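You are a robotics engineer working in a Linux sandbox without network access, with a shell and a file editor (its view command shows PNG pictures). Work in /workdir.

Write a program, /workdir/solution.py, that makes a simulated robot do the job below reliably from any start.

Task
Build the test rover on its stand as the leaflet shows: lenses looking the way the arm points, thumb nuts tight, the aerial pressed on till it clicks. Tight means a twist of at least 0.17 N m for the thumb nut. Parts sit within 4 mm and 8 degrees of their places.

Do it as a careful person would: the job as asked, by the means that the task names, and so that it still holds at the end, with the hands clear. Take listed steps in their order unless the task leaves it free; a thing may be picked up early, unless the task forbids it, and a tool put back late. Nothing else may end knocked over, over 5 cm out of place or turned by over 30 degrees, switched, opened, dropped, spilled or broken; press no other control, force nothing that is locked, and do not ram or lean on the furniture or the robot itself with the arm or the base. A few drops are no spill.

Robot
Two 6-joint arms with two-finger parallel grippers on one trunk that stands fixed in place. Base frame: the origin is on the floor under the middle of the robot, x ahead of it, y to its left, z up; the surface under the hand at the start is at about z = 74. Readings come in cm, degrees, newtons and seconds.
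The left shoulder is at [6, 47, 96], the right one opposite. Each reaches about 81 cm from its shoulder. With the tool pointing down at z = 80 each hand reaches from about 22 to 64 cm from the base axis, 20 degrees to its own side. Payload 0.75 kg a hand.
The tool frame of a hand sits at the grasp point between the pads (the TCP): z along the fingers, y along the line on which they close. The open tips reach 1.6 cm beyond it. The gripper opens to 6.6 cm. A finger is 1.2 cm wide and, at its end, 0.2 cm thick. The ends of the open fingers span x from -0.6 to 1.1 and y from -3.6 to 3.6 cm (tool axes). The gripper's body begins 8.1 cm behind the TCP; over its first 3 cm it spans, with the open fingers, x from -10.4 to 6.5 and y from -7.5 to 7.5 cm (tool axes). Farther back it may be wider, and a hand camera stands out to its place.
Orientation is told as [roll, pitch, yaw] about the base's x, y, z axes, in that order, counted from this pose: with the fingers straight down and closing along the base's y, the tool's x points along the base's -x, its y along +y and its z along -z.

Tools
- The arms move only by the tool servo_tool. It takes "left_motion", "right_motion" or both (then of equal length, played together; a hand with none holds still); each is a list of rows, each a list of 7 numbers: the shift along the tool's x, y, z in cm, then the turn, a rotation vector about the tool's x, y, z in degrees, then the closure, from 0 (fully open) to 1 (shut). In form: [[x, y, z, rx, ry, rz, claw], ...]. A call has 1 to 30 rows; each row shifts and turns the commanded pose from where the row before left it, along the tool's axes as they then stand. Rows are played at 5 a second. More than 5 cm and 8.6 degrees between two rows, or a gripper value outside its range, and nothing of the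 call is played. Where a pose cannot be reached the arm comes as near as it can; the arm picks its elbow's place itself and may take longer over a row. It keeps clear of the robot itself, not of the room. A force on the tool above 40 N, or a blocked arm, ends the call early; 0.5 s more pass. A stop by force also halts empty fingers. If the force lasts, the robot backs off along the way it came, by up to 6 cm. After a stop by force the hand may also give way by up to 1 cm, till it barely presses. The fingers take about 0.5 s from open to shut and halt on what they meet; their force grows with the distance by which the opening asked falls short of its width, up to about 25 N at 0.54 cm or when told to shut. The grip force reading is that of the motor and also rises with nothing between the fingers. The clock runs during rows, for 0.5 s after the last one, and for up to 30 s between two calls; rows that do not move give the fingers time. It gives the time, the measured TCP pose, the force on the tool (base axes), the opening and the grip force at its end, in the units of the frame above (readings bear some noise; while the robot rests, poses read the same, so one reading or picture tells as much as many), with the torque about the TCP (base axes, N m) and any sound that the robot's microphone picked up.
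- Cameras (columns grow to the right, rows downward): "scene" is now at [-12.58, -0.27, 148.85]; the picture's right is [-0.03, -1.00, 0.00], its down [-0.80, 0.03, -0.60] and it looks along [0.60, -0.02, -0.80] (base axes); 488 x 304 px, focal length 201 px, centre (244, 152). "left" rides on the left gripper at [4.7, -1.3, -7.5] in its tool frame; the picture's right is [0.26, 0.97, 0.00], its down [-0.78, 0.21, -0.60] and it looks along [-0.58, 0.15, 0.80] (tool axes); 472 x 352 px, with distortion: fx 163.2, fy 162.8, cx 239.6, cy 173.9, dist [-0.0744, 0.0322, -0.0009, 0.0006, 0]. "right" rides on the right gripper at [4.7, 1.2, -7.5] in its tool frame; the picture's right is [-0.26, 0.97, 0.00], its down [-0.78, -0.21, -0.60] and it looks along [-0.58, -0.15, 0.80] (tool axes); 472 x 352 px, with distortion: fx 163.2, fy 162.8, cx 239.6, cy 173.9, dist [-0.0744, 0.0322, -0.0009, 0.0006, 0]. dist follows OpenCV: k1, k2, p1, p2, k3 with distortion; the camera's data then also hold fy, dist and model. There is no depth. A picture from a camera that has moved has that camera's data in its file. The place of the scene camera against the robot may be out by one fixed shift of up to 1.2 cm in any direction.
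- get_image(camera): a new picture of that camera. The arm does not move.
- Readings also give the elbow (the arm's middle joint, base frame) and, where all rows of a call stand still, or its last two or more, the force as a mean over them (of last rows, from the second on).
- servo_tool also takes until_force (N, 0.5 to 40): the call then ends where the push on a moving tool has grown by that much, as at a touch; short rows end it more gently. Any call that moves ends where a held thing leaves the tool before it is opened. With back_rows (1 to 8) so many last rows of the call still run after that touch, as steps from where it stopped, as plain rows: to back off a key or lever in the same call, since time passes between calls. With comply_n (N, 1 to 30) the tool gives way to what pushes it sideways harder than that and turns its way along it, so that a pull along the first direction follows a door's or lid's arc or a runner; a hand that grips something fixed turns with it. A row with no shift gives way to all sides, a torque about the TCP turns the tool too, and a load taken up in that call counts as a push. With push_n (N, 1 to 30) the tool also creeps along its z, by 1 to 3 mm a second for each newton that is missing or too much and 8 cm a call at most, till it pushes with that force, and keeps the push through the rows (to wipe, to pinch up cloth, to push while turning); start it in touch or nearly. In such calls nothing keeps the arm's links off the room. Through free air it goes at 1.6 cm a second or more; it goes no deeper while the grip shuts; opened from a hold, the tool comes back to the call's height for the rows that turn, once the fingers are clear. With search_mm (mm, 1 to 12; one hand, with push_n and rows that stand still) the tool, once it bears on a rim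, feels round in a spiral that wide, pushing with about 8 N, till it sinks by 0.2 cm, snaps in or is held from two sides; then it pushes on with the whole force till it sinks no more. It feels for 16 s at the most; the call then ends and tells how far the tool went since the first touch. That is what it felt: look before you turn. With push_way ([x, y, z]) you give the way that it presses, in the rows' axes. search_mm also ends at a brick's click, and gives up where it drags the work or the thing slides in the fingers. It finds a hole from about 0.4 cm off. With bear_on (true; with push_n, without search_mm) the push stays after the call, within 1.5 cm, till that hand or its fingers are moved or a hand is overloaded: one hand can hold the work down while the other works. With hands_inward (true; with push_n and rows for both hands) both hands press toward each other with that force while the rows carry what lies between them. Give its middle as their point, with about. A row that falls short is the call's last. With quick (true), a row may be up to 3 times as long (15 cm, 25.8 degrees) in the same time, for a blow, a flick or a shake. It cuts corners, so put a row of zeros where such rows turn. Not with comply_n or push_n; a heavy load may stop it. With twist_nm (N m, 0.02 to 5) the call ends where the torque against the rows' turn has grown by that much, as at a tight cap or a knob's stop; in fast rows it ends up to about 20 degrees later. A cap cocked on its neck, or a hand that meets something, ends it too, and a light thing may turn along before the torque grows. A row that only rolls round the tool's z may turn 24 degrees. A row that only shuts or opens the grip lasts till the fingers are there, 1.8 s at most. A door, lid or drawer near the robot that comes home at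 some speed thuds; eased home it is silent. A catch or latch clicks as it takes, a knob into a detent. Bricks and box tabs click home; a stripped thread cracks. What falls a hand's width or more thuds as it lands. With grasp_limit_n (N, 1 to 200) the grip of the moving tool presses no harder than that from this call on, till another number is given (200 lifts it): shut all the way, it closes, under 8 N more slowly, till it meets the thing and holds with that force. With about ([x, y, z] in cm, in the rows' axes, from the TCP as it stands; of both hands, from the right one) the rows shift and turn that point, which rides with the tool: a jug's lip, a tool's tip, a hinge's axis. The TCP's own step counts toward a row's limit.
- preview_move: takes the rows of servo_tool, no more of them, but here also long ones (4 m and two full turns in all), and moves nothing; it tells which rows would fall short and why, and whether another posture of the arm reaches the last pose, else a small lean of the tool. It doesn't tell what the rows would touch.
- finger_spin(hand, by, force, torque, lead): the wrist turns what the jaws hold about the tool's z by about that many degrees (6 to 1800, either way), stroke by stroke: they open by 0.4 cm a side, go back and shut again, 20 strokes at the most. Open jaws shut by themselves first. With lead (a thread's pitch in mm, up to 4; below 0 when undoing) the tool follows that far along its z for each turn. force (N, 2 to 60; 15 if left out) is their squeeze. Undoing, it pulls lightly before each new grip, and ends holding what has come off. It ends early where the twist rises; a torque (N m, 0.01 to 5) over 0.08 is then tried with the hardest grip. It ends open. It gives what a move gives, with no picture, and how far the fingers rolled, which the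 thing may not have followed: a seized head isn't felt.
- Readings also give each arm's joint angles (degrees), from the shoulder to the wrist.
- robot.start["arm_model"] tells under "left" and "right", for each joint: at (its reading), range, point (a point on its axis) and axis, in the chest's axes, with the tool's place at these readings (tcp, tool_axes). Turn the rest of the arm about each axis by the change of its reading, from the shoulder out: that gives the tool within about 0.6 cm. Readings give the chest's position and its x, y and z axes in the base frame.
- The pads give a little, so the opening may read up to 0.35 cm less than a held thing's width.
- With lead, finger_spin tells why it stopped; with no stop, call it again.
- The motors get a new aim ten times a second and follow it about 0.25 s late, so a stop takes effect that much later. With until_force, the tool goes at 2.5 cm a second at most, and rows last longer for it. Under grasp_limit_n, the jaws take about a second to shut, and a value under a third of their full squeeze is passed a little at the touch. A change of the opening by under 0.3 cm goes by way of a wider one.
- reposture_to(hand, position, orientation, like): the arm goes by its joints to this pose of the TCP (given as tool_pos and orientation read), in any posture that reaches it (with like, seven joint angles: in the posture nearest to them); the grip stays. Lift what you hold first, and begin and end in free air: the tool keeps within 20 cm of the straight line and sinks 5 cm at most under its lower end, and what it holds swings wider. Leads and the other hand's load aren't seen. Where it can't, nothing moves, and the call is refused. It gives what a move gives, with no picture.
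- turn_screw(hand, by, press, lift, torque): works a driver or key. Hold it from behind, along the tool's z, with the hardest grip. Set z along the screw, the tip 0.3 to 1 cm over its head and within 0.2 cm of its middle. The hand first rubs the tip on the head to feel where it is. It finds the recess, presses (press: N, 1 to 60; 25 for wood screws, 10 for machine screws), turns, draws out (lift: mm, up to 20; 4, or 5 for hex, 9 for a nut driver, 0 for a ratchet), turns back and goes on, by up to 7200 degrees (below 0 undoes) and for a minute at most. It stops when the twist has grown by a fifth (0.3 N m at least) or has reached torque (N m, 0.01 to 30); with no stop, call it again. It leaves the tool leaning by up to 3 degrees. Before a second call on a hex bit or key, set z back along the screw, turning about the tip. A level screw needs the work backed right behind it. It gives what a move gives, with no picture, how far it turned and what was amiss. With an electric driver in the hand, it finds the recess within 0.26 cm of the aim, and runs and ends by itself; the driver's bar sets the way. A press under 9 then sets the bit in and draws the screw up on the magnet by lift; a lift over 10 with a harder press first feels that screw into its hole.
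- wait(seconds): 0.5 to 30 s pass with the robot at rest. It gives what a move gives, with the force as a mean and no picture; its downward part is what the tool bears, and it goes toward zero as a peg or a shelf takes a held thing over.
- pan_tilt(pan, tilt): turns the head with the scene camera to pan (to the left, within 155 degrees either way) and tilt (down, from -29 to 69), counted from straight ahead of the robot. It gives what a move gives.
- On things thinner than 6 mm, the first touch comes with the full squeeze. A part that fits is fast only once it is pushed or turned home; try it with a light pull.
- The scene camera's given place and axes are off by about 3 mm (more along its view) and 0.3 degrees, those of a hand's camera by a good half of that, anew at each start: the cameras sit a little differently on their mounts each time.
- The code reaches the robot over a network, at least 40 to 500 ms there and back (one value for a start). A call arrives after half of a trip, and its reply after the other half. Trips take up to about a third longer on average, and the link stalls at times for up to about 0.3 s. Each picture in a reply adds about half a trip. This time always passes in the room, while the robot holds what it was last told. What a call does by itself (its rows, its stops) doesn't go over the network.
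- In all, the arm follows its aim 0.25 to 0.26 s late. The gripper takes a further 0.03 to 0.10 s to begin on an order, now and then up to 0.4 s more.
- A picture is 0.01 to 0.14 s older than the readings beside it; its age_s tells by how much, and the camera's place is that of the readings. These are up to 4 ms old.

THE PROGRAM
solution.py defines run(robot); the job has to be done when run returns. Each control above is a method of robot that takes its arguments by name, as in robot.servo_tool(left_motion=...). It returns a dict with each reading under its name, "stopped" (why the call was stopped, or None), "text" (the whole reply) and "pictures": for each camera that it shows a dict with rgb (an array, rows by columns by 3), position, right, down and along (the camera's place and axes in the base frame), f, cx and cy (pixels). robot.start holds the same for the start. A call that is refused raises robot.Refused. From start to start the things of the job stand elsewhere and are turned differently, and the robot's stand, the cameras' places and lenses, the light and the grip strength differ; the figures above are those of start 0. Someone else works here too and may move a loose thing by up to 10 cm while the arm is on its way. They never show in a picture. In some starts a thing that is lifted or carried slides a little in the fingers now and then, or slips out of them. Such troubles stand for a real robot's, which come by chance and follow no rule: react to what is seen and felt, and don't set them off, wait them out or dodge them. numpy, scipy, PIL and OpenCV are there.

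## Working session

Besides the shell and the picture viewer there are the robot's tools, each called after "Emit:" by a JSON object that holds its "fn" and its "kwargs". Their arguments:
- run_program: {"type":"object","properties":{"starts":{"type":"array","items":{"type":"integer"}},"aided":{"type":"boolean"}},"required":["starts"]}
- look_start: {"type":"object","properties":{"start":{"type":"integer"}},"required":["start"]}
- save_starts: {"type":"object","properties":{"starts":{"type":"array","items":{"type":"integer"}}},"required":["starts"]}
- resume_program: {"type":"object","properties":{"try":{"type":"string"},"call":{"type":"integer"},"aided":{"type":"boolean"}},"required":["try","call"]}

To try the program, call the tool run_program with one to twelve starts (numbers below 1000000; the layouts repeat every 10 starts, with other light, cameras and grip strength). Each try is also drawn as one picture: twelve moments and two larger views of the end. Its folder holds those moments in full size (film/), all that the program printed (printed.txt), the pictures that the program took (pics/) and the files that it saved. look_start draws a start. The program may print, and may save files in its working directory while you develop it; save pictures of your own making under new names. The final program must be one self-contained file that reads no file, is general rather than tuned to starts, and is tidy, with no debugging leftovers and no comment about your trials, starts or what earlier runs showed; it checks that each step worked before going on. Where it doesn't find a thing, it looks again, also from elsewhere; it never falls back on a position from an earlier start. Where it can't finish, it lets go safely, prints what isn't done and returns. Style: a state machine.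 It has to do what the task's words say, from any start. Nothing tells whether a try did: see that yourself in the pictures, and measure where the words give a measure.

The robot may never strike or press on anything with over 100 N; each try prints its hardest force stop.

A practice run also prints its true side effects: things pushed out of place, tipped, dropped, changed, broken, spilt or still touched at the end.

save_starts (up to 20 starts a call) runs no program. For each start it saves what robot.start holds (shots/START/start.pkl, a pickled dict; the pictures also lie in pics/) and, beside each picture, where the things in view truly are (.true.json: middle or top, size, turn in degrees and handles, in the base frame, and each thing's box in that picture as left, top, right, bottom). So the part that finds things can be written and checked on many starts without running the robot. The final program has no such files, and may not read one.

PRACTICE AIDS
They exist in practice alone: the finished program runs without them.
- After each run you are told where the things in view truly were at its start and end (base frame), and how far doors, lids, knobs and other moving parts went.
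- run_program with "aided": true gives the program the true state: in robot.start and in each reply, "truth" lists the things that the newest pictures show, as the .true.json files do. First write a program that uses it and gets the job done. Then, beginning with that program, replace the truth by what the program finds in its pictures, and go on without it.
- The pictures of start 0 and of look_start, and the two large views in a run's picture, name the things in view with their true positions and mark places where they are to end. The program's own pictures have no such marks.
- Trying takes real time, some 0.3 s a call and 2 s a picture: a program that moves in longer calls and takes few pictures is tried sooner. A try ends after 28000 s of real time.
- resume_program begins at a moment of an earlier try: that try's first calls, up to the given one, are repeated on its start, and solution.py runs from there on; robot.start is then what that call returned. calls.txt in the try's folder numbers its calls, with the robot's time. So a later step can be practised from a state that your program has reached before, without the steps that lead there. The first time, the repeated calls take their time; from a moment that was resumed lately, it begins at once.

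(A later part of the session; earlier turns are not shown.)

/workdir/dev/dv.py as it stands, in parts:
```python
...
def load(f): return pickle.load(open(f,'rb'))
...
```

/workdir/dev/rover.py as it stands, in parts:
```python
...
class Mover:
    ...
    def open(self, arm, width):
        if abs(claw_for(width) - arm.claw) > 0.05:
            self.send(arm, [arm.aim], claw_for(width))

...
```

```bash
cd /workdir/dev; ./l2 036s105 27 150 "PLAN|CHOOSE|RECOVER|approach . err \[.{0,24}\]$" | head -90; ./py -c "
import json
print([(t['name'],t['centre']) for t in json.load(open('/workdir/shots/0/pics/000_scene.true.json'))['things'] if 'rover' not in t['name'] and 'leg' not in t['name']]); print(json.load(open('/workdir/shots/0/pics/000_scene.true.json')).keys())"
```

```text
27 look 12 right .81 c.2 .09
27 admit chassis [-14. 31.4 3.2] .88 up 1.00
27 admit deck [4.4 -34. 1.3] .98 up 1.00
27 admit solar wing [-8.7 -24.5 1.7] .85 up 1.00
27 admit solar wing [-9.2 -39.6 1.8] .88 up 1.00
27 admit wheel leg [.8 40. 5.4] .88 up 1.00
27 admit wheel leg [7.2 24. 5.4] .78 up 1.00
27 admit wheel leg [-2.2 28.9 5.4] .78 up 1.00
27 admit wheel leg [-10.7 9.1 4.6] .90 up 1.00
27 admit wheel leg [-6.5 48.2 3.7] .63 up 1.00
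27 admit wheel leg [-29.7 9.4 5.] .67 up .99
27 admit battery [-21.3 -43.8 1.5] .92 up 1.00
27 admit computer [.5 -17.1 1.4] .91 up 1.00
27 admit coring arm [-17.3 -18.6 .9] .93 up .00
27 admit dish [-11.2 -6.7 2.2] .91 up 1.00
27 admit mast [-17. 16. 5.8] .79 up 1.00
27 admit red aerial [-17. -8. 4.] .95 up 1.00
27 admit camera head [-19.6 5.8 1.7] .91 up 1.00
27 admit thumb nut [-25.1 25.8 -.1] .92 up 1.00
27 admit thumb nut [8.2 -4.8 .9] .92 up 1.00
27 INSPECT wheel leg aside (-.44, -.48)
28 travel right [0 -25 100 0 100 -16] dq [.03 -.16 .09 -.12 -.37 -.07]
29 travel left [-33 38 51 -7 83 -28] dq [-.06 -.05 -.2 -.05 .23 -.24]
30 look 13 left .77 c.3 .14
31 travel left [-10 39 65 -46 80 9] dq [.1 -.14 .08 -.02 -.18 -.1]
32 look 14 left .74 c.4 .26
33 travel left [-54 37 58 24 83 -54] dq [-.04 .04 -.15 .02 -.03 -.06]
34 look 15 left .79 c.4 .27
34 admit wheel leg [-2.2 28.9 5.2] .80 up 1.00
34 PICK wheel leg aside (-.44, -.48)
36 travel left [-47 52 44 28 84 87] dq [-.17 .07 -.58 .3 .19 -.3]
37 look 16 left .75 c.3 .30 .87/104 m[-.3 -.1 -.4 -0. .02 -.08] 
40 look 17 left .74 c.0 .05 .84/105 m[.1 .3 -0. -.04 -.02 .04] 
43 approach l err [.2 -0. -.3 -.09 -.08 -.01]
46 look 18 left .73 c.0 .06 .83/56 m[-1.4 -1.6 -.9 .02 -.16 .03] 
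46 SET_DOWN wheel leg aside (-.44, -.48)
47 travel left [-26 41 62 17 50 145] dq [-.26 -.02 -.11 .27 .08 -.31]
48 look 19 left .83 c.2 .15 .76/53 m[.5 -.1 .8 .06 0. .15] 
51 approach l err [-.5 -2.1 -.3 .55 -.23 1.84]
51 TROUBLE something is in the way in ['set_down', 'lower', 'approach']
52 look 20 left .78 c.1 .06 .80/58 m[-.1 -.7 -.6 -.01 -0. .07] 
52 SET_DOWN wheel leg aside (-.44, -.48)
53 travel left [-25 42 61 16 51 145] dq [-.05 -.34 .61 .11 -.54 -.41]
54 look 21 left .86 c.2 .08 .74/53 m[1.5 -2.1 -1. .14 .05 -.02] 
57 approach l err [-.7 -2. -.2 .46 -.29 1.51]
57 TROUBLE something is in the way in ['set_down', 'lower', 'approach']
58 look 22 left .85 c.1 .08 .74/57 m[-1.9 1.6 -.1 -.09 -.11 .25] 
58 SET_DOWN wheel leg aside (-.44, -.48)
59 travel left [-26 42 61 16 52 144] dq [.25 .45 .13 -.18 -.03 .34]
60 look 23 left .87 c.1 .03 .81/66 m[-.4 1.7 1. -.09 -.02 -.04] 
64 travel right [42 64 42 91 30 23] dq [.18 -.08 -.48 -.68 -.2 .94]
65 look 24 left .86 c.1 .07 .74/56 m[-.6 1.6 1. .05 -.02 -.02] 
66 look 25 right .82 c.2 .14 .35/43 m[-.2 .1 -.1 -.02 -.01 -.02] 
66 in_hand False [0. 0. 0. 0. 0. 0.] [.8 .71 .68 .54 .54]
70 sink l to 0,0 : (306) -29,-4,201 -7,-8,191 -5,-10,161 -5,-13,134 lag .17/0.33 [.2 -.1 -.4]
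71 look 26 left .82 c.1 .02 .71/49 m[-.2 3.8 -.3 -.19 0. .06] 
72 look 27 right .87 c.1 .01 .43/28 m[.3 .2 -.1 -.02 .03 .01] 
72 in_hand False [0. 0. 0. 0. 0. 0.] [.75 .81 .6 .63 .77]
74 sink l to 0,0 : (158) 6,-10,150 12,-13,139 lag .53/0.48 [.2 3.3 -.9]
75 wiggle () F[0 -1 0] 
76 look 28 left .83 c.1 .04 .70/51 m[-.4 2.6 .6 -.14 -.07 .06] 
77 look 29 right .85 c.0 .02 .48/27 m[.6 0. .1 -0. .04 .01] 
77 in_hand False [0. 0. 0. 0. 0. 0.] [.81 .66 .85 .85 .63]
82 sink l to 0,0 : (67) 10,-9,37 10,-6,7 13,-7,4 lag .51/0.49 [.2 -.4 -.4]
83 look 30 left .85 c.1 .03 .80/52 m[-.1 2.1 .1 -.21 .01 .23] 
84 look 31 right .86 c.0 .06 .44/22 m[.8 .7 -0. -.07 .05 -.09] 
89 sink l to 0,0 : (17) -1,-6,10 -1,-7,6 3,-10,2 lag .76/0.48 [.3 -.9 -.2]
90 look 32 left .87 c.2 .04 .85/66 m[-.1 2. .3 -.12 .01 .13] 
91 look 33 right .86 c.0 .05 .67/17 m[.5 .9 -0. -.08 .03 -.06] 
93 travel right [0 -25 100 0 100 23] dq [.3 -.2 .22 -.15 -.09 .14]
96 look 34 left .79 c.2 .03 .92/105 m[2.4 4.2 -.5 -.08 .12 .04] 
96 INSPECT wheel leg aside (-.44, -.48)
97 travel left [0 -25 100 0 100 113] dq [-.01 -.45 .22 -.04 -.11 .42]
98 travel right [40 38 54 9 86 36] dq [.14 -.11 .22 .15 -.2 .2]
99 look 35 right .88 c.2 .02
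100 travel right [19 40 66 42 85 4] dq [-.01 -.04 .17 .03 -.21 .12]
101 look 36 right .89 c.2 .09
103 travel right [4 24 103 52 70 -32] dq [.07 .18 -.08 -.1 .16 .14]
104 look 37 right .85 c.1 .10
104 admit wheel leg [-10.9 .9 2.4] .93 up -.28
104 PICK wheel leg aside (-.44, -.48)
106 travel right [34 27 92 16 54 115] dq [-.06 -.08 -.05 .04 -.21 -.08]
107 look 38 right .89 c.2 .13 .88/169 m[.5 -.4 -.2 -0. .06 -.09] 
110 look 39 right .90 c.1 .02 .86/179 m[.4 .2 -.2 .01 -.02 .04] 
116 look 40 right .89 c.1 .04 .89/79 m[1.3 .7 .2 -.02 -0. .15] 
116 SET_DOWN wheel leg aside (-.44, -.48)
118 travel right [46 65 27 -2 68 -145] dq [-.06 -.12 .3 -.06 -.04 -.13]
119 look 41 right .83 c.3 .08 .85/83 m[0. .1 .2 -.06 .02 -.06] 
122 look 42 right .86 c.1 .04 .90/90 m[.4 -0. .1 .01 .01 .01] 
126 sink r to 0,0 : (130) -13,-10,75 -5,6,13 1,11,10 0,10,11 lag .54/0.30 [.2 -.1 -.1]
[('solar wing', [47.3, -40.8, 76.7]), ('solar wing', [47.3, -55.3, 76.7]), ('camera mast', [39.0, -0.3, 80.8]), ('camera head', [34.1, -10.0, 76.7]), ('dish aerial', [32.3, -20.4, 76.3]), ('coring arm', [35.8, -32.2, 75.9])]
dict_keys(['time_s', 'things'])
```

```bash
cd /workdir; wc -l src/*; ls runs | tail -20; nproc; free -g
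```

```text
   110 src/10_geometry.py
   258 src/20_shapes.py
   136 src/30_models.py
   254 src/40_vision.py
   162 src/50_arm.py
   123 src/55_parts.py
   186 src/60_world.py
   265 src/65_find.py
   307 src/70_plan.py
   216 src/75_move.py
    90 src/78_scout.py
   407 src/80_build.py
  2514 total
029_start103
030_start103
031_start103
032_start103
033_start100
033_start104
033_start105
033_start106
034_start101
034_start105
034_start106
034_start16
035_start101
035_start105
035_start106
035_start16
036_start100
036_start104
036_start105
036_start106
2
               total        used        free      shared  buff/cache   available
Mem:               3           0           2           0           0           3
Swap:              0           0           0
```

```bash
cd /workdir; cat src/80_build.py
```

```text
# ---------------------------------------------------------------- the state machine

NUDGED = spread((0.3, 0.3, 0.7), (0.1, 0.1, 0.02))
NUT_OPENING = 4.2
MOST_TROUBLES = 7
# What a part is taken for.
FIT, ASIDE, RAKE = range(3)


class Builder:
    """Each state is a method that does one step and gives the next state."""

    def __init__(self, robot):
        self.robot, self.world, self.mover, self.scout = robot, None, None, None
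        self.job = self.part = self.route = self.stranded = None
        self.purpose, self.troubles = FIT, Counter()

    def run(self, state):
        while state:
            try:
                state = state()
            except (Trouble, self.robot.Refused) as trouble:
                DEV_TROUBLE(trouble)  # DEV
                self.troubles[self.task] += 1
                state = self.recover if self.troubles[self.task] < MOST_TROUBLES + 6 else self.report

    # ---- bookkeeping

    @property
    def task(self):
        """What a trouble counts against."""
        return self.part if self.part and self.purpose != FIT else self.job

    def route_to_seat(self, part, job, regrips=3):
        return Planner(self.world, part, shift(z=job.kind.proud) @ self.world.seat(job) @ job.kind.twins).route(regrips)

    def route_aside(self, part):
        """The way to a free holder or, failing that, to a place on the mat where it can be taken again."""
        ghosts = [self.world.ghost(job) for job in self.world.open_jobs()]
        found = [Planner(self.world, part, vacant(self.world, part, part.kind.homes), ghosts).route(0)]
        for room, regrips in ((3.5, 0), (2, 0), (1, 0), (1.5, 3)):
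            if found[-1][0] > 20:
                found.append(Planner(self.world, part, resting_poses(self.world, part, room, ghosts), ghosts).route(regrips))
        return min(found, key=lambda way: way[0])

    def first_of(self, parts, jobs):
        """Shares out parts among jobs. The hardest goes first, while the easy seats can still serve as holders."""
        costs = np.array([[min(self.route_to_seat(part, job, 0)[0], 20) if part.kind is job.kind else 999
                           for job in jobs] for part in parts])
        blocks = np.array([[clearance([self.world.ghost(job)], carry(part.pose, part.shape.edges), 0, 2) < 1.5
                            for job in jobs] for part in parts])
        hindered = blocks.sum(0) > blocks

        def urgency(pair):
            part, job = parts[pair[0]], jobs[pair[1]]
            far = norm(self.world.seat(job)[:3, 3] - part.centre) / 10 + self.world.seat(job)[0, 3] / 5
            return (costs[pair] < 999, -(part.moves // 3), not hindered[pair], blocks[pair[0]].any(),
                    costs[pair] + far - 5 * self.troubles[job] - 8 * part.moves)

        row, column = max(zip(*linear_sum_assignment(costs + 30 * hindered * blocks.any(1)[:, None])), key=urgency)
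        return parts[row], jobs[column]

    def begin(self, part, purpose):
        self.part, self.purpose = part, purpose
        part.moves += 1
        return self.plan if part.kind.at_home(part.pose) and part.moves == 1 else self.inspect

    # ---- states

    def survey(self):
        picture, fixed = self.robot.start["pictures"]["scene"], World([]).fixed
        for pan in (0, -20, 20, None):
            base = find_bench(picture, fixed)
            if base is not None:
                break
            if pan is None:
                print("Not done: the stand was not found, so nothing is built.")
                return None
            self.robot.pan_tilt(pan=pan, tilt=48)
            picture = self.robot.get_image(camera="scene")["pictures"]["scene"]
        self.world = World([Arm(side, self.robot.start, base) for side in ("left", "right")], base)
        self.mover = Mover(self.robot, self.world)
        self.scout = Scout(self.mover)
        for arm in self.world.arms:
            self.mover.look(arm)
        for _ in range(2):
            if any(map(self.world.lacks, Scout.BY_SIZE)):
                self.scout.sweep()
                self.scout.follow_up()
        return self.choose

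    def choose(self):
        """Takes a job of the first open step, after clearing away what would hinder it."""
        self.part = None
        jobs = [job for step in self.world.open_steps()[:1] for job in step if self.troubles[job] < MOST_TROUBLES]
        if not jobs:
            return self.finish
        for part in self.world.fitted:
            if part.job in jobs:
                self.part, self.job = part, part.job
                return self.tighten
        self.job = jobs[0]
        self.scout.follow_up()
        for part in unsteady(self.world):
            return self.begin(part, ASIDE)
        for part in sorted(self.world.loose, key=lambda part: part.moves):
            if part.moves < 4 and in_the_way(self.world, part):
                return self.begin(part, ASIDE)
        parts = [part for part in self.world.loose if any(part.kind is job.kind for job in jobs)]
        if not parts:
            return self.search
        part, self.job = self.first_of(parts, jobs)
        return self.begin(part, FIT)

    def search(self):
        self.scout.sweep()
        self.troubles[self.job] += 2
        return self.choose

    def inspect(self):
        if not self.scout.inspect(self.part):
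            raise Trouble("the part is not where it was")
        return self.plan

    def plan(self):
        part, held = self.part, self.world.holder(self.part)
        if self.purpose == FIT and not held and part.kind is not WHIP and self.world.sits(part, self.job):
            part.job = self.job
            return self.choose
        if self.purpose == RAKE:
            _, self.route = Planner(self.world, part, rake_line(self.world, self.stranded) @ MAST.twins).route()
        else:
            _, self.route = self.route_to_seat(part, self.job) if self.purpose == FIT else self.route_aside(part)
        if part.kind is NUT and not held and part.centre[0] > 6 and abs(part.centre[1]) < 14 and part.pushes < 8:
            for mast in self.world.loose if part.shunned or not self.route else ():
                if mast.kind is MAST:
                    self.stranded, part.shunned = part, []
                    return self.begin(mast, RAKE)
        if not self.route:
            if held and self.purpose == RAKE:
                self.purpose = ASIDE
            raise Trouble("no way to bring it there")
        if not held:
            return self.pick
        last = (self.fit, self.set_down, self.rake)[self.purpose]
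        return {AIR: self.hand_over, REST: self.set_down, SEAT: last}[self.route[0].station.role]

    def pick(self):
        arm = self.route[0].arm
        self.mover.park(self.world.other(arm))
        self.take(self.route[0])
        self.mover.slide(arm, shift(z=lift_for(self.world, self.part, self.part.pose)) @ arm.tool)
        self.watch(arm)
        return self.plan

    def hand_over(self):
        (giver, _, _, station), stage = self.route[:2]
        self.mover.park(stage.arm)
        self.mover.travel(giver, giver.solve(station.pose @ giver.grip))
        self.watch(giver)
        self.take(stage)
        self.mover.open(giver, giver.width + PLAY + 0.3)
        self.mover.slide(giver, giver.tool @ shift(z=-STAND_OFF))
        self.mover.park(giver)
        self.watch(stage.arm)
        return self.plan

    def set_down(self):
        arm, _, _, station = self.route[0]
        if station.role == REST:
            self.part.shunned.append(arm.grip)
            self.troubles[self.task] += 0.4
        self.lower(arm, station.pose)
        if self.release(arm) < 0.55:
            self.part.misses = 2
        return self.choose if station.role == SEAT else self.inspect if self.part.misses else self.plan

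    def rake(self):
        """Pushes a nut that no hand can get at along the back of the stand, with the foot of the mast."""
        (arm, _, _, station), nut, mover = self.route[0], self.stranded, self.mover
        way = rake_line(self.world, nut)[:3, 0]
        mover.park(self.world.other(arm))
        mover.travel(arm, arm.solve(shift(z=7) @ station.pose @ arm.grip))
        if not nut.pushes:
            self.post_lookout(arm)
        for height in (2.5, 0):
            self.watch(arm)
            mover.park(self.world.other(arm))
            mover.slide(arm, shift(z=height + 0.5) @ station.pose @ arm.grip)
        mover.approach(arm, [station.pose @ arm.grip] * 2)
        mover.slide(arm, shift(*7 * way) @ station.pose @ arm.grip, 0.12)
        mover.slide(arm, shift(*8 * EZ - way) @ arm.tool)
        nut.pose, nut.pushes = shift(*6 * way) @ nut.pose, nut.pushes + 1
        if not self.scout.inspect(nut) or nut.pushes >= 8 or pick_cost(self.world, nut, nut.pose) < 9:
            self.purpose = ASIDE
        return self.plan

    def fit(self):
        self.lower(self.route[0].arm, self.route[0].station.pose)
        return self.click if self.part.kind is WHIP else self.check

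    def click(self):
        """Presses the aerial on, harder and harder, till it clicks."""
        for _ in range(7):
            self.mover.press(self.world.holder(self.part), self.part.centre, 3)
            if self.mover.clicked:
                self.part.fast = True
                return self.check
        raise Trouble("it does not click")

    def check(self):
        self.part.job = self.job
        if self.release(self.world.holder(self.part)) < 0.55 or not self.world.sits(self.part, self.job):
            self.verify(self.part)
        return self.choose

    def tighten(self):
        """Screws the nut down, stroke by stroke, till it holds against more than the twist that counts as tight."""
        nut, mover = self.part, self.mover
        arm, grips = widest_swing(self.world, nut, NUT_OPENING)
        mover.park(self.world.other(arm))
        mover.open(arm, NUT_OPENING)
        mover.travel(arm, arm.solve(shift(*nut.pose[:3, 3] + 2 * EZ) @ grips[0]))
        if self.look(arm) < 0.5:
            self.verify(nut)
            raise Trouble("the nut was not seen")
        turned, stalls = 0, 0
        while stalls < 3 and turned < 3100:
            angle, stalled = self.stroke(arm, grips, (0, 1 / 3, 2 / 3)[stalls], 1, 0.21)
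            turned, stalls = turned + angle, (stalls + 1 if angle < 60 else 1) if stalled else 0
        nut.fast = stalls == 3 or any(self.stroke(arm, grips, 0.5, 0.5, 0.17)[1] for _ in range(4))
        mover.slide(arm, shift(z=2) @ arm.tool @ shift(z=-3))
        self.world.loosen([nut], spread(0, (0, 0, 0.4)))
        self.world.loosen(self.world.fitted, NUDGED)
        mover.look(arm)
        DEV_SAY("  NUT at", (nut.pose - self.world.seat(self.job))[:3, 3], turned, stalls, nut.fast)  # DEV
        if not nut.fast:
            raise Trouble("the nut does not get tight")
        return self.choose

    def recover(self):
        """Gets the hands clear, and goes on with what they still hold."""
        holder = self.world.holder(self.part)
        if holder and holder.width < max(self.part.kind.thinnest - 0.35, 0.03):
            holder.part, holder, self.part.misses = None, None, 2
        for arm in sorted(self.world.arms, key=lambda arm: arm is holder):
            self.mover.withdraw(arm)
        self.world.loosen(self.world.fitted, NUDGED)
        if not holder:
            return self.choose
        if self.troubles[self.task] >= MOST_TROUBLES:
            self.purpose = ASIDE
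        self.watch(holder)
        return self.plan

    def finish(self):
        for arm in self.world.arms:
            self.mover.park(arm)
        return self.report

    def report(self):
        for name, count in Counter(job.kind.name for step in self.world.open_steps() for job in step).items():
            print(f"Not done: {count} x {name}")

    # ---- handling

    def opening(self, tool, width):
        """The widest opening for which there is room on the way to a grip."""
        widths = np.minimum(width + np.array([PLAY, 1.7, 2.4, 3.4]), WIDE_OPEN)
        tools = tool @ frame(position=np.outer((0, -1.5, -3, -STAND_OFF), EZ))
        gaps = hand_gaps(self.world.obstacles(), tools[:, None], widths, 0.8).min(0)
        return widths[gaps > gaps.max() - 0.05][-1]

    def backing(self, *contours):
        """How well pictures bear out the part's pose."""
        backings, counts = zip((0.6, 8), *(contour.backing(self.part) if contour else (0, 99) for contour in contours))
        return np.average(backings, weights=np.minimum(counts, 80))

    def look(self, arm):
        return self.backing(self.mover.look(arm))

    def post_lookout(self, arm):
        """Brings the other hand to where its camera sees the held part from another side."""
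        for distance in (16, 19, 23, 28):
            if self.scout.face(self.part.pose[:3, 3], distance, [arm.frames(arm.joints)[2][:3, 3]], [self.world.other(arm)]):
                break

    def watch(self, arm, pushed=False):
        """Looks at what the hand holds, which may have slid or swung in the fingers. A lookout looks too."""
        before, eyes = arm.grip, [eye for eye in (arm, self.world.other(arm)) if eye is arm or not eye.parked]
        self.world.loosen([self.part], arm.slack(4 if pushed else 1.5, 0.25))
        seen = [contour for contour in map(self.mover.look, eyes) if contour and contour.backing(self.part)[1] > 10]
        if seen and self.backing(*seen) < 0.68 and self.scout.find_in_hand(arm, seen):
            self.world.restart(self.part, arm.slack())
            seen = list(map(self.mover.look, eyes))
        self.part.proven |= self.backing(*seen) > 0.75
        if angle_between(before, arm.grip) > 12:
            raise Trouble("it has turned in the fingers")

    def take(self, stage):
        arm, part, mover = stage.arm, self.part, self.mover
        giver = self.world.holder(part)
        mover.open(arm, stage.width + 1.5 if giver else self.opening(part.pose @ stage.grip, stage.width))
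        mover.travel(arm, arm.solve(part.pose @ stage.grip @ shift(z=-STAND_OFF)))
        part.shunned.append(stage.grip)
        for backs in ((4.2, 2.8), (1.7, 0.7, 0)):
            self.world.loosen([part], NUDGED)
            if self.look(arm) < 0.5:
                raise Trouble("the part is not where it was")
            mover.approach(arm, [part.pose @ stage.grip @ shift(z=-back) for back in backs])
        mover.send(arm, [arm.aim] * 5, np.r_[np.linspace(arm.claw, claw_for(stage.width - 0.4), 4)[1:], 1, 1])
        if not max(stage.width - 0.6, 0.03) < arm.width < stage.width + 0.3:
            raise Trouble("the grip missed")
        part.shunned.pop()
        if giver:
            giver.part = None
        off = twist_between(np.eye(4), inverse(part.pose @ stage.grip) @ arm.tool, np.zeros(3))
        arm.part, arm.grip = part, stage.grip @ screw(off * (0, 1, 0, 1, 0, 1))
        self.world.restart(part, arm.slack())

    def lower(self, arm, pose):
        """Brings the held part over a place and down into it, feeling for the hole where it meets the rim."""
        mover, way = self.mover, Descent(self.mover, arm, pose)
        mover.park(self.world.other(arm))
        mover.travel(arm, arm.solve(way.tool_at(max(lift_for(self.world, self.part, way.target), way.depth + 3))))
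        self.watch(arm)
        if way.height > way.depth + 3.5:
            mover.slide(arm, way.tool_at(way.depth + 2.8))
        mover.approach(arm, [way.tool_at(way.depth + height) for height in (2.2, 1.6)])
        if way.depth:
            self.post_lookout(arm)
        self.watch(arm)
        for attempt in range(12):
            way.sink(way.depth - 0.6, way.give if way.depth else 0.3)
            if not way.depth and way.height < 0.4 + 0.4 * attempt:
                return
            self.world.loosen(self.world.fitted, NUDGED / 4)
            self.watch(arm, way.lag > 0.15)
            if way.height < way.depth - 0.35 and self.push_home(way):
                return
            way.missed()
        self.part.shunned.append(arm.grip)
        raise Trouble("it does not go in")

    def push_home(self, way):
        """Takes a part that has entered its hole to the bottom, shaking it where it binds. Tells whether it is there."""
        for _ in range(3):
            way.sink(-0.3, way.give + 0.15)
            if way.height > 0.15:
                self.mover.wiggle(way.arm)
            self.world.loosen(self.world.fitted, NUDGED)
            self.watch(way.arm, True)
            if not 0.22 < way.height < way.depth - 0.3:
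                break
            way.ease(shift(z=way.height) @ way.target @ way.arm.grip)
        return way.height < 0.27

    def release(self, arm):
        """Lets go and draws back. Gives how well a picture bears out that the part has stayed."""
        part, mover = self.part, self.mover
        arm.part = None
        self.world.restart(part, spread(2, 0.15))
        self.world.loosen(self.world.fitted, NUDGED)
        mover.relax(arm)
        mover.park(self.world.other(arm))
        mover.open(arm, self.opening(arm.tool, arm.width + 0.2))
        mover.slide(arm, arm.tool @ shift(z=-STAND_OFF))
        return self.look(arm)

    def verify(self, part):
        """Looks at a fitted part from two sides, and then afresh, before it counts as loose again."""
        self.world.loosen([part], spread(2, 0.15))
        views, part.misses = [], 1
        for distance in (21, 23):
            views += self.scout.view(part.centre, distance, views)
        if (part.misses or not self.world.sits(part, part.job)) and not (self.scout.inspect(part) and self.world.sits(part, part.job)):
            part.job, part.fast = None, not part.kind.proud
            raise Trouble("it does not sit")

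    def stroke(self, arm, grips, share, pace, twist):
        """Grips the nut so far into the swing and turns it on. Gives the angle, and whether the twist stopped it."""
        mover, tools = self.mover, shift(*self.world.seat(self.job)[:3, 3] + 0.4 * EZ) @ grips
        first = int(share * len(grips))
        back = np.linspace(angle_between(grips, arm.tool).argmin(), first, 12).round().astype(int)
        over = arm.solve(shift(z=1.8) @ tools[back])
        mover.trace(arm, [np.array([arm.joints, over[0]]), over], (0.5, 2.5), quick=True)
        mover.approach(arm, [shift(z=height) @ tools[first] for height in (0.8, 0)])
        mover.open(arm, 0)
        if abs(arm.width - NUT.holds[0].width) > 0.5:
            raise Trouble("the grip missed")
        try:
            mover.trace(arm, [arm.solve(tools[first:])], pace, twist_nm=twist)
            stalled = False
        except Stopped:
            stalled = True
        angle = 6 * (angle_between(grips, arm.tool).argmin() - first)
        DEV_SAY("  stroke", first, angle, len(grips), stalled, (arm.tool - tools[first + angle // 6])[:3, 3], arm.width, mover.reply[arm.side + "_moment"], (mover.reply["stopped"] or "")[10:90])  # DEV
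        mover.open(arm, NUT_OPENING)
        return angle, stalled


def run(robot):
    builder = Builder(robot)
    builder.run(builder.survey)
DEV_TROUBLE = DEV_SAY = print  # DEV
```

```bash
cd /workdir; cat src/75_move.py src/78_scout.py src/60_world.py
```

```text
# ---------------------------------------------------------------- moving


class Stopped(Trouble):
    """The robot has ended a motion early."""


def claw_for(width):
    return float(np.clip(0.988 - width / 6.76, 0, 1))


def straight(arm, start, end):
    """Joint angles along the straight way between two poses of the tool."""
    twists = np.outer(np.linspace(0, 1, 10), twist_between(start, end, start[:3, 3]))
    path = arm.solve(screw(twists, start[:3, 3]) @ start)
    if abs(np.diff(path, axis=0)).max() > 25:
        raise Trouble("out of reach")
    return path


class Mover:
    """The robot's controls, in terms of true poses on the bench."""

    def __init__(self, robot, world):
        self.robot, self.world, self.reply, self.clicked = robot, world, None, False

    def call(self, arm, control, **arguments):
        self.reply = getattr(self.robot, control)(**arguments)
        text = self.reply["text"]
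        for sound in re.findall("snap|click|pop", " ".join(re.findall("heard:.*", text))):
            self.clicked = sound != "pop"
        for each in self.world.arms:
            each.read(self.reply)
        self.world.follow_hands()
        if self.reply["stopped"] or "stopped in row" in text or "out of reach" in text:
            arm.aim, arm.strays = arm.joints, np.inf
            if arm.part and "left the tool" in text:
                arm.part.misses, arm.part = 2, None
            raise Stopped(self.reply["stopped"] or "the arm fell short")

    def aim_at(self, arm, aim):
        """Gives the joints this very aim. Rows are relative, and let it stray a little with each call."""
        aim = np.clip(aim, *JOINT_ENDS)
        tool = arm.shoulder @ links(aim)[2]
        angles = Rotation.from_matrix(tool[:3, :3] * (-1, 1, -1)).as_euler("xyz", degrees=True)
        try:
            self.call(arm, "reposture_to", hand=arm.side, position=tool[:3, 3].tolist(), orientation=angles.tolist(),
                      like=np.insert(aim * arm.mirror, 2, 0).tolist())
            arm.aim, arm.strays = aim, 0
        except self.robot.Refused:
            DEV_SAY("REFUSED", aim, __import__("sys").exc_info()[1])  # DEV
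            self.send(arm, [aim])

    def step(self, arm, tool):
        """A short and exact motion. A joint that goes on the same way keeps the lag that friction has given it."""
        change = arm.solve(tool) - arm.joints
        if abs(change).max() > 35:
            raise Trouble("out of reach")
        before = np.zeros(6) if arm.strays else arm.heading
        arm.heading = np.where(abs(change) > 0.04, np.sign(change), before)
        onward = (arm.heading == before) & (before != 0)
        self.aim_at(arm, np.where(onward, arm.aim + change, arm.aim_for(arm.joints + change, arm.heading)))

    def approach(self, arm, tools):
        """Steps through poses, each step making up for the error of the one before."""
        for tool in tools:
            self.step(arm, tool)
        if norm((arm.tool - tools[-1])[:3, 3]) > 0.7:
            raise Trouble("something is in the way")

    def send(self, arm, aims, claws=None, **options):
        """Takes the arm's aim through these joint angles, a row for each."""
        aims, rows = np.vstack([arm.aim, np.clip(aims, *JOINT_ENDS)]), []
        claws = np.broadcast_to(arm.claw if claws is None else claws, len(aims) - 1)
        poses, longest = links(aims)[2], 2.95 if options.get("quick") else 0.98
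        for step, claw in zip(inverse(poses[:-1]) @ poses[1:], claws):
            twist = twist_between(np.eye(4), step, np.zeros(3))
            count = 1 + int(max(norm(twist[3:]) / 5, np.degrees(norm(twist[:3])) / 8.6) / longest)
            rows += [np.r_[twist[3:] @ rotation_by(twist[:3] * n / count) / count, np.degrees(twist[:3]) / count,
                           claw].tolist() for n in range(count)]
        arm.aim, arm.claw, arm.strays = aims[-1], claws[-1], arm.strays + 1
        for first in range(0, len(rows), 30):
            self.call(arm, "servo_tool", **{arm.side + "_motion": rows[first:first + 30]}, **options)

    def trace(self, arm, paths, pace=1.0, **options):
        """Follows paths of joint angles one after the other, easing into and out of each."""
        joints = [arm.joints[None]]
        for path, pace in zip(paths, np.broadcast_to(pace, len(paths))):
            poses = links(path)[2]
            lengths = np.r_[0, np.maximum(norm(np.diff(poses[:, :3, 3], axis=0), axis=1) / 4,
                                          angle_between(poses[1:], poses[:-1]) / 8).cumsum()] / pace
            speeds = np.ones(int(lengths[-1]) + 2)
            speeds[[0, -1]] = 0.4
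            marks = speeds.cumsum() * lengths[-1] / speeds.sum()
            joints.append(np.transpose([np.interp(marks, lengths, column) for column in path.T]))
        joints = np.vstack(joints)
        changes = joints[1:] - joints[np.maximum(np.arange(len(joints) - 1) - 1, 0)]
        changes[-1] = joints[-1] - paths[-1][len(paths[-1]) // 2]
        self.send(arm, arm.aim_for(joints[1:], changes), **options)

    def travel(self, arm, joints):
        if arm.strays > 12:
            self.relax(arm)
        stops = [arm.joints] + free_path(self.world, arm, np.clip(joints, *JOINT_ENDS))
        self.trace(arm, [np.linspace(a, b, 20) for a, b in zip(stops, stops[1:])])

    def slide(self, arm, tool, pace=0.3):
        """Moves the tool along a straight line."""
        self.trace(arm, [straight(arm, arm.tool, tool)], pace)

    def relax(self, arm):
        """Aims at where the arm is, so that it pushes on nothing."""
        arm.heading = np.zeros(6)
        self.aim_at(arm, arm.aim_for(arm.joints, 0))

    def press(self, arm, point, newtons):
        """Leans straight down on a point with this much more force."""
        torques = -newtons / 100 * np.degrees(arm.sway(1, point)[5, :6])
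        self.aim_at(arm, arm.aim + torques / STIFFNESS)

    def wiggle(self, arm, radius=0.7, turns=3):
        """Lets the wrist lead the tool round in a spiral, out and back in."""
        angles = np.arange(1, 6 * turns + 1) * np.pi / 3
        sizes = np.degrees(radius / HAND) * np.sin(angles / turns / 2) ** 2
        swing = np.zeros((len(angles), 6))
        swing[:, 3] = sizes * np.cos(angles) / max(np.sin(np.radians(arm.joints[4])), 0.4)
        swing[:, 4] = sizes * np.sin(angles)
        swing[:, 5] = 2 * sizes * np.sin(1.5 * angles)
        self.send(arm, arm.aim + swing)

    def open(self, arm, width):
        if abs(claw_for(width) - arm.claw) > 0.05:
            self.send(arm, [arm.aim], claw_for(width))

    def park(self, arm):
        if not arm.parked:
            self.travel(arm, np.r_[PARKED[:5], arm.joints[5]])

    def withdraw(self, arm):
        """Takes a hand that is among things the way that clears them best."""
        if not arm.part and arm.claw == 1:
            self.open(arm, arm.width + PLAY)
        if self.world.room(arm, arm.joints[None], 3)[0] < 1.5:
            back = -arm.tool[:3, 2]
            ways = unit([EZ, back, EZ + back] if arm.part else [back, EZ + back, EZ])
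            paths = np.clip(arm.solve(frame(position=ways[:, None] * np.c_[:6]) @ arm.tool), *JOINT_ENDS)
            merits = [self.world.room(arm, path, 3).mean() - 0.2 * n - abs(path - arm.joints).max() / 100
                      for n, path in enumerate(paths)]
            self.trace(arm, [paths[np.argmax(merits)]], 0.3)

    def look(self, arm):
        picture = self.robot.get_image(camera=arm.side)["pictures"][arm.side]
        return self.world.observe(arm, self.world.view_from(arm, picture))


class Descent:
    """The way of a held part down into a place. A seat on the rover may move with each picture.

    It keeps the odds of where the hole truly is, which fall wherever the part has met the rim.
    """

    OFFSETS = np.mgrid[-12:13, -12:13].reshape(2, -1).T / 20
    CATCHES = np.exp(-(cdist(OFFSETS, OFFSETS) / 0.13) ** 4)

    def __init__(self, mover, arm, pose):
        self.mover, self.world, self.arm, self.part, self.pose = mover, mover.world, arm, arm.part, pose
        kind = self.part.kind
        self.job = next((job for job in self.world.open_jobs(kind) if self.world.sits(Part(kind, pose), job)), None)
        self.depth = kind.depth if self.job or kind.at_home(pose) else 0
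        self.odds = np.exp(-(norm(self.OFFSETS, axis=1) / 0.2) ** 1.5)
        self.lag, self.under_way = 0, False

    @property
    def target(self):
        return shift(z=self.part.kind.proud) @ self.world.nearest_seat(self.job, self.pose) if self.job else self.pose

    @property
    def height(self):
        return (self.part.pose - self.target)[2, 3]

    @property
    def give(self):
        """How far the aim may run on past a touch, before the push would turn the part in the fingers."""
        tool = self.arm.tool
        lever = abs(np.cross((self.part.pose - tool)[:3, 3], EZ) @ tool[:3, 1])
        return np.clip(1.2 / (lever + 0.1), 0.3, 0.9)

    def tool_at(self, height):
        offset = self.OFFSETS[(self.odds @ self.CATCHES).argmax()]
        return shift(*offset, height) @ self.target @ self.arm.grip

    def sink(self, floor, give):
        """Steps down to a height, or till something holds the part back by `give`."""
        for _ in range(30):
            before = self.height
            if before < floor or self.lag > give:
                break
            stride = 0.28 if -0.6 < before - self.depth < 0.5 else 0.42
            free = self.lag < 0.15 and before > self.depth - 0.05
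            self.mover.step(self.arm, self.tool_at(before - stride) if free else shift(z=-stride) @ self.arm.tool)
            self.lag = max(self.lag + stride - (before - self.height), 0) * self.under_way
            self.under_way = True
            if self.lag < 0.15 and free:
                self.lag /= 2

    def ease(self, tool):
        """Takes the push off by going to this pose."""
        self.mover.relax(self.arm)
        self.mover.step(self.arm, tool)
        self.lag, self.under_way = 0, False

    def missed(self):
        self.odds *= 1 - 0.85 * self.CATCHES[norm(self.OFFSETS - (self.part.pose - self.target)[:2, 3], axis=1).argmin()]
        self.ease(shift(z=max(self.depth - self.height, 0) + 1.2) @ self.arm.tool)


class Scout:
    """Looks for parts with the hands' cameras, and adds them to the world."""

    BY_SIZE = CHASSIS, DECK, WING, LEG, BATTERY, COMPUTER, CORER, DISH, MAST, WHIP, HEAD, NUT
    ROUND = (-16, 10), (4, 12), (4, 38), (-6, 26), (-16, 40)

    def __init__(self, mover):
        self.mover, self.world, self.hints = mover, mover.world, []

    def face(self, point, distance, before, arms):
        """Turns a hand's camera on a point, away from the places before. Gives the arm, or None."""
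        def effort(arm):
            return norm(arm.root[:3, 3] - point) + 0.3 * norm(arm.tool[:3, 3] - point)

        for arm in sorted(arms, key=effort):
            goal = vantage(self.world, arm, point, distance, before)
            if goal is not None:
                if not self.world.other(arm).part:
                    self.mover.park(self.world.other(arm))
                self.mover.travel(arm, goal)
                if not arm.part:
                    self.mover.open(arm, WIDE_OPEN)
                return arm
        return None

    def view(self, point, distance, before=()):
        """A list with the contour of one new view of a point, or an empty one."""
        arm = self.face(point, distance, [contour.view.centre for contour in before], self.world.arms)
        return list(filter(None, [arm and self.mover.look(arm)]))

    def admit(self, part, sighting):
        part.pose, part.misses, part.proven = sighting.pose, 0, False
        self.world.add(part, 4 * sighting.doubt + spread(0.5, 0.05))

    def sweep(self):
        """Looks over the whole bench for all that is missing."""
        views = [view for side in (1, -1) for x, y in self.ROUND
                 for view in self.view(RANDOM.normal((x, side * y, 1), (1, 2, 0)), 31)]
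        evidence = [Evidence(seen.view, self.world.obstacles()) for seen in views]
        for kind in self.BY_SIZE if views else ():
            while self.world.lacks(kind):
                sighting = sight(kind, evidence)
                if not (sighting and sighting.sure):
                    self.hints += [Part(kind, sighting.pose)] if sighting else []
                    break
                self.admit(Part(kind, None), sighting)
                for each in evidence:
                    each.cover(self.world.parts[-1])

    def follow_up(self):
        """Looks closely where a part was half seen, and where one that was known is no longer seen."""
        self.hints += [part for part in self.world.parts if part.misses > 1 and not part.job]
        while self.hints:
            hint = self.hints.pop()
            if hint in self.world.parts or self.world.lacks(hint.kind):
                self.inspect(hint)

    def inspect(self, part):
        """Looks afresh, from several sides, for a part near the place that it had. Tells whether it is found."""
        if part in self.world.parts:
            self.world.remove(part)
        views, evidence, sighting = [], [], None
        for distance in (18, 16, 17, 30) if part.kind is NUT else (24, 25, 27, 33):
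            near = sighting and sighting.sure
            views += self.view(carry(sighting.pose if near else part.pose, part.shape.middle), distance, views)
            evidence += [Evidence(seen.view, self.world.obstacles()) for seen in views[len(evidence):]]
            if len(views) > 1:
                sighting = sight(part.kind, evidence, [part.pose])
                if sighting and sighting.sure and (near or sighting.backing > 0.8 and sighting.pose[2, 2] > 0.9):
                    break
        if sighting and sighting.sure:
            self.admit(part, sighting)
        return part in self.world.parts

    def find_in_hand(self, arm, views):
        """Tries other ways in which the part may lie between the fingers. Tells whether one fits better."""
        part, evidence = arm.part, [Evidence(seen.view, self.world.obstacles(arm.part)) for seen in views]
        pads = arm.tool @ inverse(PAD) @ shift(z=0.6)
        slips = RANDOM.normal(0, (0.03, 0.5, 0.06, 0.4, 0.02, 0.5), (3000, 6)) * RANDOM.uniform(0.2, 1.5, (3000, 1))
        poses = pads @ screw(slips) @ inverse(pads) @ part.pose
        poses = distinct(part.kind, poses[np.argsort(-evidence[0].quick_scores(part.shape, poses))], 4, 8)
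        poses = poses if part.proven else [*poses, *flipped(part.shape, part.pose)]
        kept, *others = (examine(part.kind, pose, spread(3, 0.15), evidence) for pose in (part.pose, *poses))
        best = max(others, key=lambda sighting: sighting.score)
        if best.backing < max(kept.backing + 0.1, 0.6) or best.score < kept.score:
            return False
        part.pose, arm.grip = best.pose, inverse(best.pose) @ arm.tool
        return True


# ---------------------------------------------------------------- what the robot believes

RESTING = spread((0.4, 0.4, 2), (0.15, 0.15, 0.07))
PER_PICTURE = spread(0.15, 0.015)


class World:
    """The poses of the parts and the errors of the arms, with their joint doubt (a Kalman filter)."""

    def __init__(self, arms, base=np.eye(4)):
        self.fixed = [Body(model.__name__, Shape(model()), np.eye(4))
                      for model in (table_model, stand_model, rack_model, holders_model)]
        self.beyond = [Body("beyond", Shape([solid], 5), np.eye(4)) for solid in keep_out(base)]
        self.arms, self.parts, self.slots, self.doubt = arms, [], {}, np.zeros((0, 0))
        for arm in arms:
            self.restart(arm, arm.DOUBT)

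    def restart(self, thing, doubt):
        """Gives a thing a doubt that is not bound up with that of others."""
        if thing not in self.slots:
            self.slots[thing] = slice(len(self.doubt), len(self.doubt) + len(doubt))
            self.doubt = block_diag(self.doubt, doubt)
        slot = self.slots[thing]
        self.doubt[slot], self.doubt[:, slot] = 0, 0
        self.doubt[slot, slot] = doubt

    def add(self, part, doubt):
        self.parts.append(part)
        self.restart(part, doubt)

    def remove(self, part):
        gone = self.slots.pop(part)
        self.parts.remove(part)
        self.doubt = np.delete(np.delete(self.doubt, gone, 0), gone, 1)
        for thing, slot in self.slots.items():
            if slot.start > gone.start:
                self.slots[thing] = slice(slot.start - 6, slot.stop - 6)

    def lacks(self, kind):
        return sum(job.kind is kind for step in LEAFLET for job in step) - sum(part.kind is kind for part in self.parts)

    @property
    def fitted(self):
        return sorted((part for part in self.parts if part.job), key=lambda part: part.kind is not CHASSIS)

    @property
    def loose(self):
        return [part for part in self.parts if not part.job]

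    def open_steps(self):
        done = [part.job for part in self.fitted if part.fast]
        return list(filter(None, ([job for job in step if job not in done] for step in LEAFLET)))

    def open_jobs(self, kind=None):
        return [job for step in self.open_steps() for job in step if kind in (None, job.kind)]

    def seat(self, job):
        """The pose that a job's part is to have."""
        if job is None:
            return np.eye(4)
        under = next((other for step in LEAFLET for other in step if other.kind is job.onto), None)
        base = self.seat(under)
        for poses in (part.pose @ part.kind.twins for part in self.fitted if part.job == under):
            base = poses[angle_between(poses, base).argmin()]
        return base @ shift(job.x, job.y, job.z) @ turn(EZ, job.yaw)

    def nearest_seat(self, job, pose):
        seats = self.seat(job) @ job.kind.twins
        if job.kind.round:
            local = inverse(seats[0]) @ pose
            return seats[0] @ turn(EZ, np.degrees(np.arctan2(local[1, 0], local[0, 0])))
        return seats[angle_between(seats, pose).argmin()]

    def sits(self, part, job):
        seat = self.nearest_seat(job, part.pose)
        off = (part.pose - seat)[:3, 3]
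        off[2] -= np.clip(off[2], -0.2, 0 if part.fast else part.kind.proud)
        return norm(off) < 0.3 and angle_between(part.pose, seat) < 6.5

    def ghost(self, job):
        return Part(job.kind, self.seat(job))

    def ghosts_before(self, kind):
        """What has yet to go onto the rover before it is this kind's turn."""
        steps = itertools.takewhile(lambda step: all(job.kind is not kind for job in step), self.open_steps())
        return [self.ghost(job) for step in steps for job in step]

    def loosen(self, parts, doubt):
        """Allows for a motion that the parts may have made together."""
        gearing = np.zeros((len(self.doubt), 6))
        for part in parts:
            gearing[self.slots[part]] = np.eye(6)
            gearing[self.slots[part]][3:, :3] = skew(parts[0].centre - part.centre)
        self.doubt += gearing @ doubt @ gearing.T

    def holder(self, part):
        return next((arm for arm in self.arms if part and arm.part is part), None)

    def other(self, arm):
        return self.arms[arm is self.arms[0]]

    def obstacles(self, *without):
        return self.fixed + self.beyond + [part for part in self.parts if part not in without]

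    def room(self, arm, joints, enough, other_at=None):
        """The least gap round an arm and its load, for each set of joint angles."""
        other, (centres, radii) = self.other(arm), arm.balls(joints, True)
        others, sizes = other.balls(other.joints if other_at is None else other_at)
        gaps = clearance(self.obstacles(arm.part), centres, radii, enough)
        for n in np.flatnonzero(cdist(centres[:, 0], others).min(1) < 35):
            gaps[n] = min(gaps[n], (cdist(centres[n], others) - sizes - radii[:, None]).min())
        return gaps

    def follow_hands(self):
        for arm in self.arms:
            if arm.part:
                arm.part.pose = arm.tool @ inverse(arm.grip)

    def forget_drift(self, arm):
        kept = np.exp(-0.02 - abs(arm.joints - arm.seen_at).max() / 60)
        slot = slice(self.slots[arm].stop - 6, self.slots[arm].stop)
        arm.errors[-1] *= kept
        self.doubt[slot] *= kept
        self.doubt[:, slot] *= kept
        self.doubt[slot, slot] += (1 - kept ** 2) * arm.DRIFT
        arm.seen_at = arm.joints

    def view_from(self, arm, picture):
        arm.read_picture(picture)
        for each in self.arms:
            self.forget_drift(each)
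        self.follow_hands()
        _, tool, camera = arm.frames(arm.joints)
        view, other = View(picture, camera), self.other(arm)
        view.hide_balls(*other.balls(other.joints))
        view.hide_fingers(inverse(tool) @ camera, arm.width)
        return view

    def observe(self, arm, view):
        """Learns from a hand's picture. Gives its contour, or None where it fits nowhere."""
        first = Contour(view, self.fixed + self.parts, (), 1, 6)
        counts = np.bincount(first.owner, minlength=len(first.bodies))[len(self.fixed):]
        parts = [part for part, count in zip(self.parts, counts) if count > 8]
        gearing = np.zeros((6 + 6 * len(parts), len(self.doubt)))
        gearing[:6, self.slots[arm]] = arm.sway(2, view.centre)
        for rows, part in zip(gearing[6:].reshape(-1, 6, len(self.doubt)), parts):
            holder = self.holder(part)
            rows[:, self.slots[part]] = np.kron(np.eye(2), holder.tool[:3, :3] if holder else np.eye(3))
            if holder:
                rows[:, self.slots[holder]] = holder.sway(1, part.centre)
        tries = []
        for extra in (0, 0.05, 0.3, 0.3, 1):
            doubt = self.doubt.copy()
            doubt[self.slots[arm], self.slots[arm]] += extra * arm.DOUBT
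            before = gearing @ doubt @ gearing.T + np.kron(np.eye(1 + len(parts)), PER_PICTURE)
            fit = Fit([view] + parts, before)
            contour = fit.run(first)
            tries.append((contour.backing()[0] - 0.05 * (extra > 0), view.pose, doubt, before, fit, contour))
            fit.undo()
            if tries[-1][0] > 0.65:
                break
        backing, pose, doubt, before, fit, contour = max(tries, key=lambda found: found[0])
        if backing < 0.5:
            return None
        gain = doubt @ gearing.T @ fit.stiffness
        doubt -= gain @ (before - fit.doubt) @ gain.T
        view.pose, self.doubt = pose, (doubt + doubt.T) / 2
        self.correct(gain @ fit.twists)
        for part in parts:
            backing, count = contour.backing(part)
            if count > 20:
                part.misses = part.misses + (backing < 0.35) if backing < 0.55 else 0
        return contour

    def correct(self, change):
        for part in self.parts:
            holder, twist = self.holder(part), change[self.slots[part]]
            if holder:
                holder.grip = holder.grip @ inverse(screw(twist, carry(inverse(holder.grip), part.shape.middle)))
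            else:
                part.pose = screw(twist, part.centre) @ part.pose
        for arm in self.arms:
            arm.errors += change[self.slots[arm]].reshape(5, 6)
        self.follow_hands()
```

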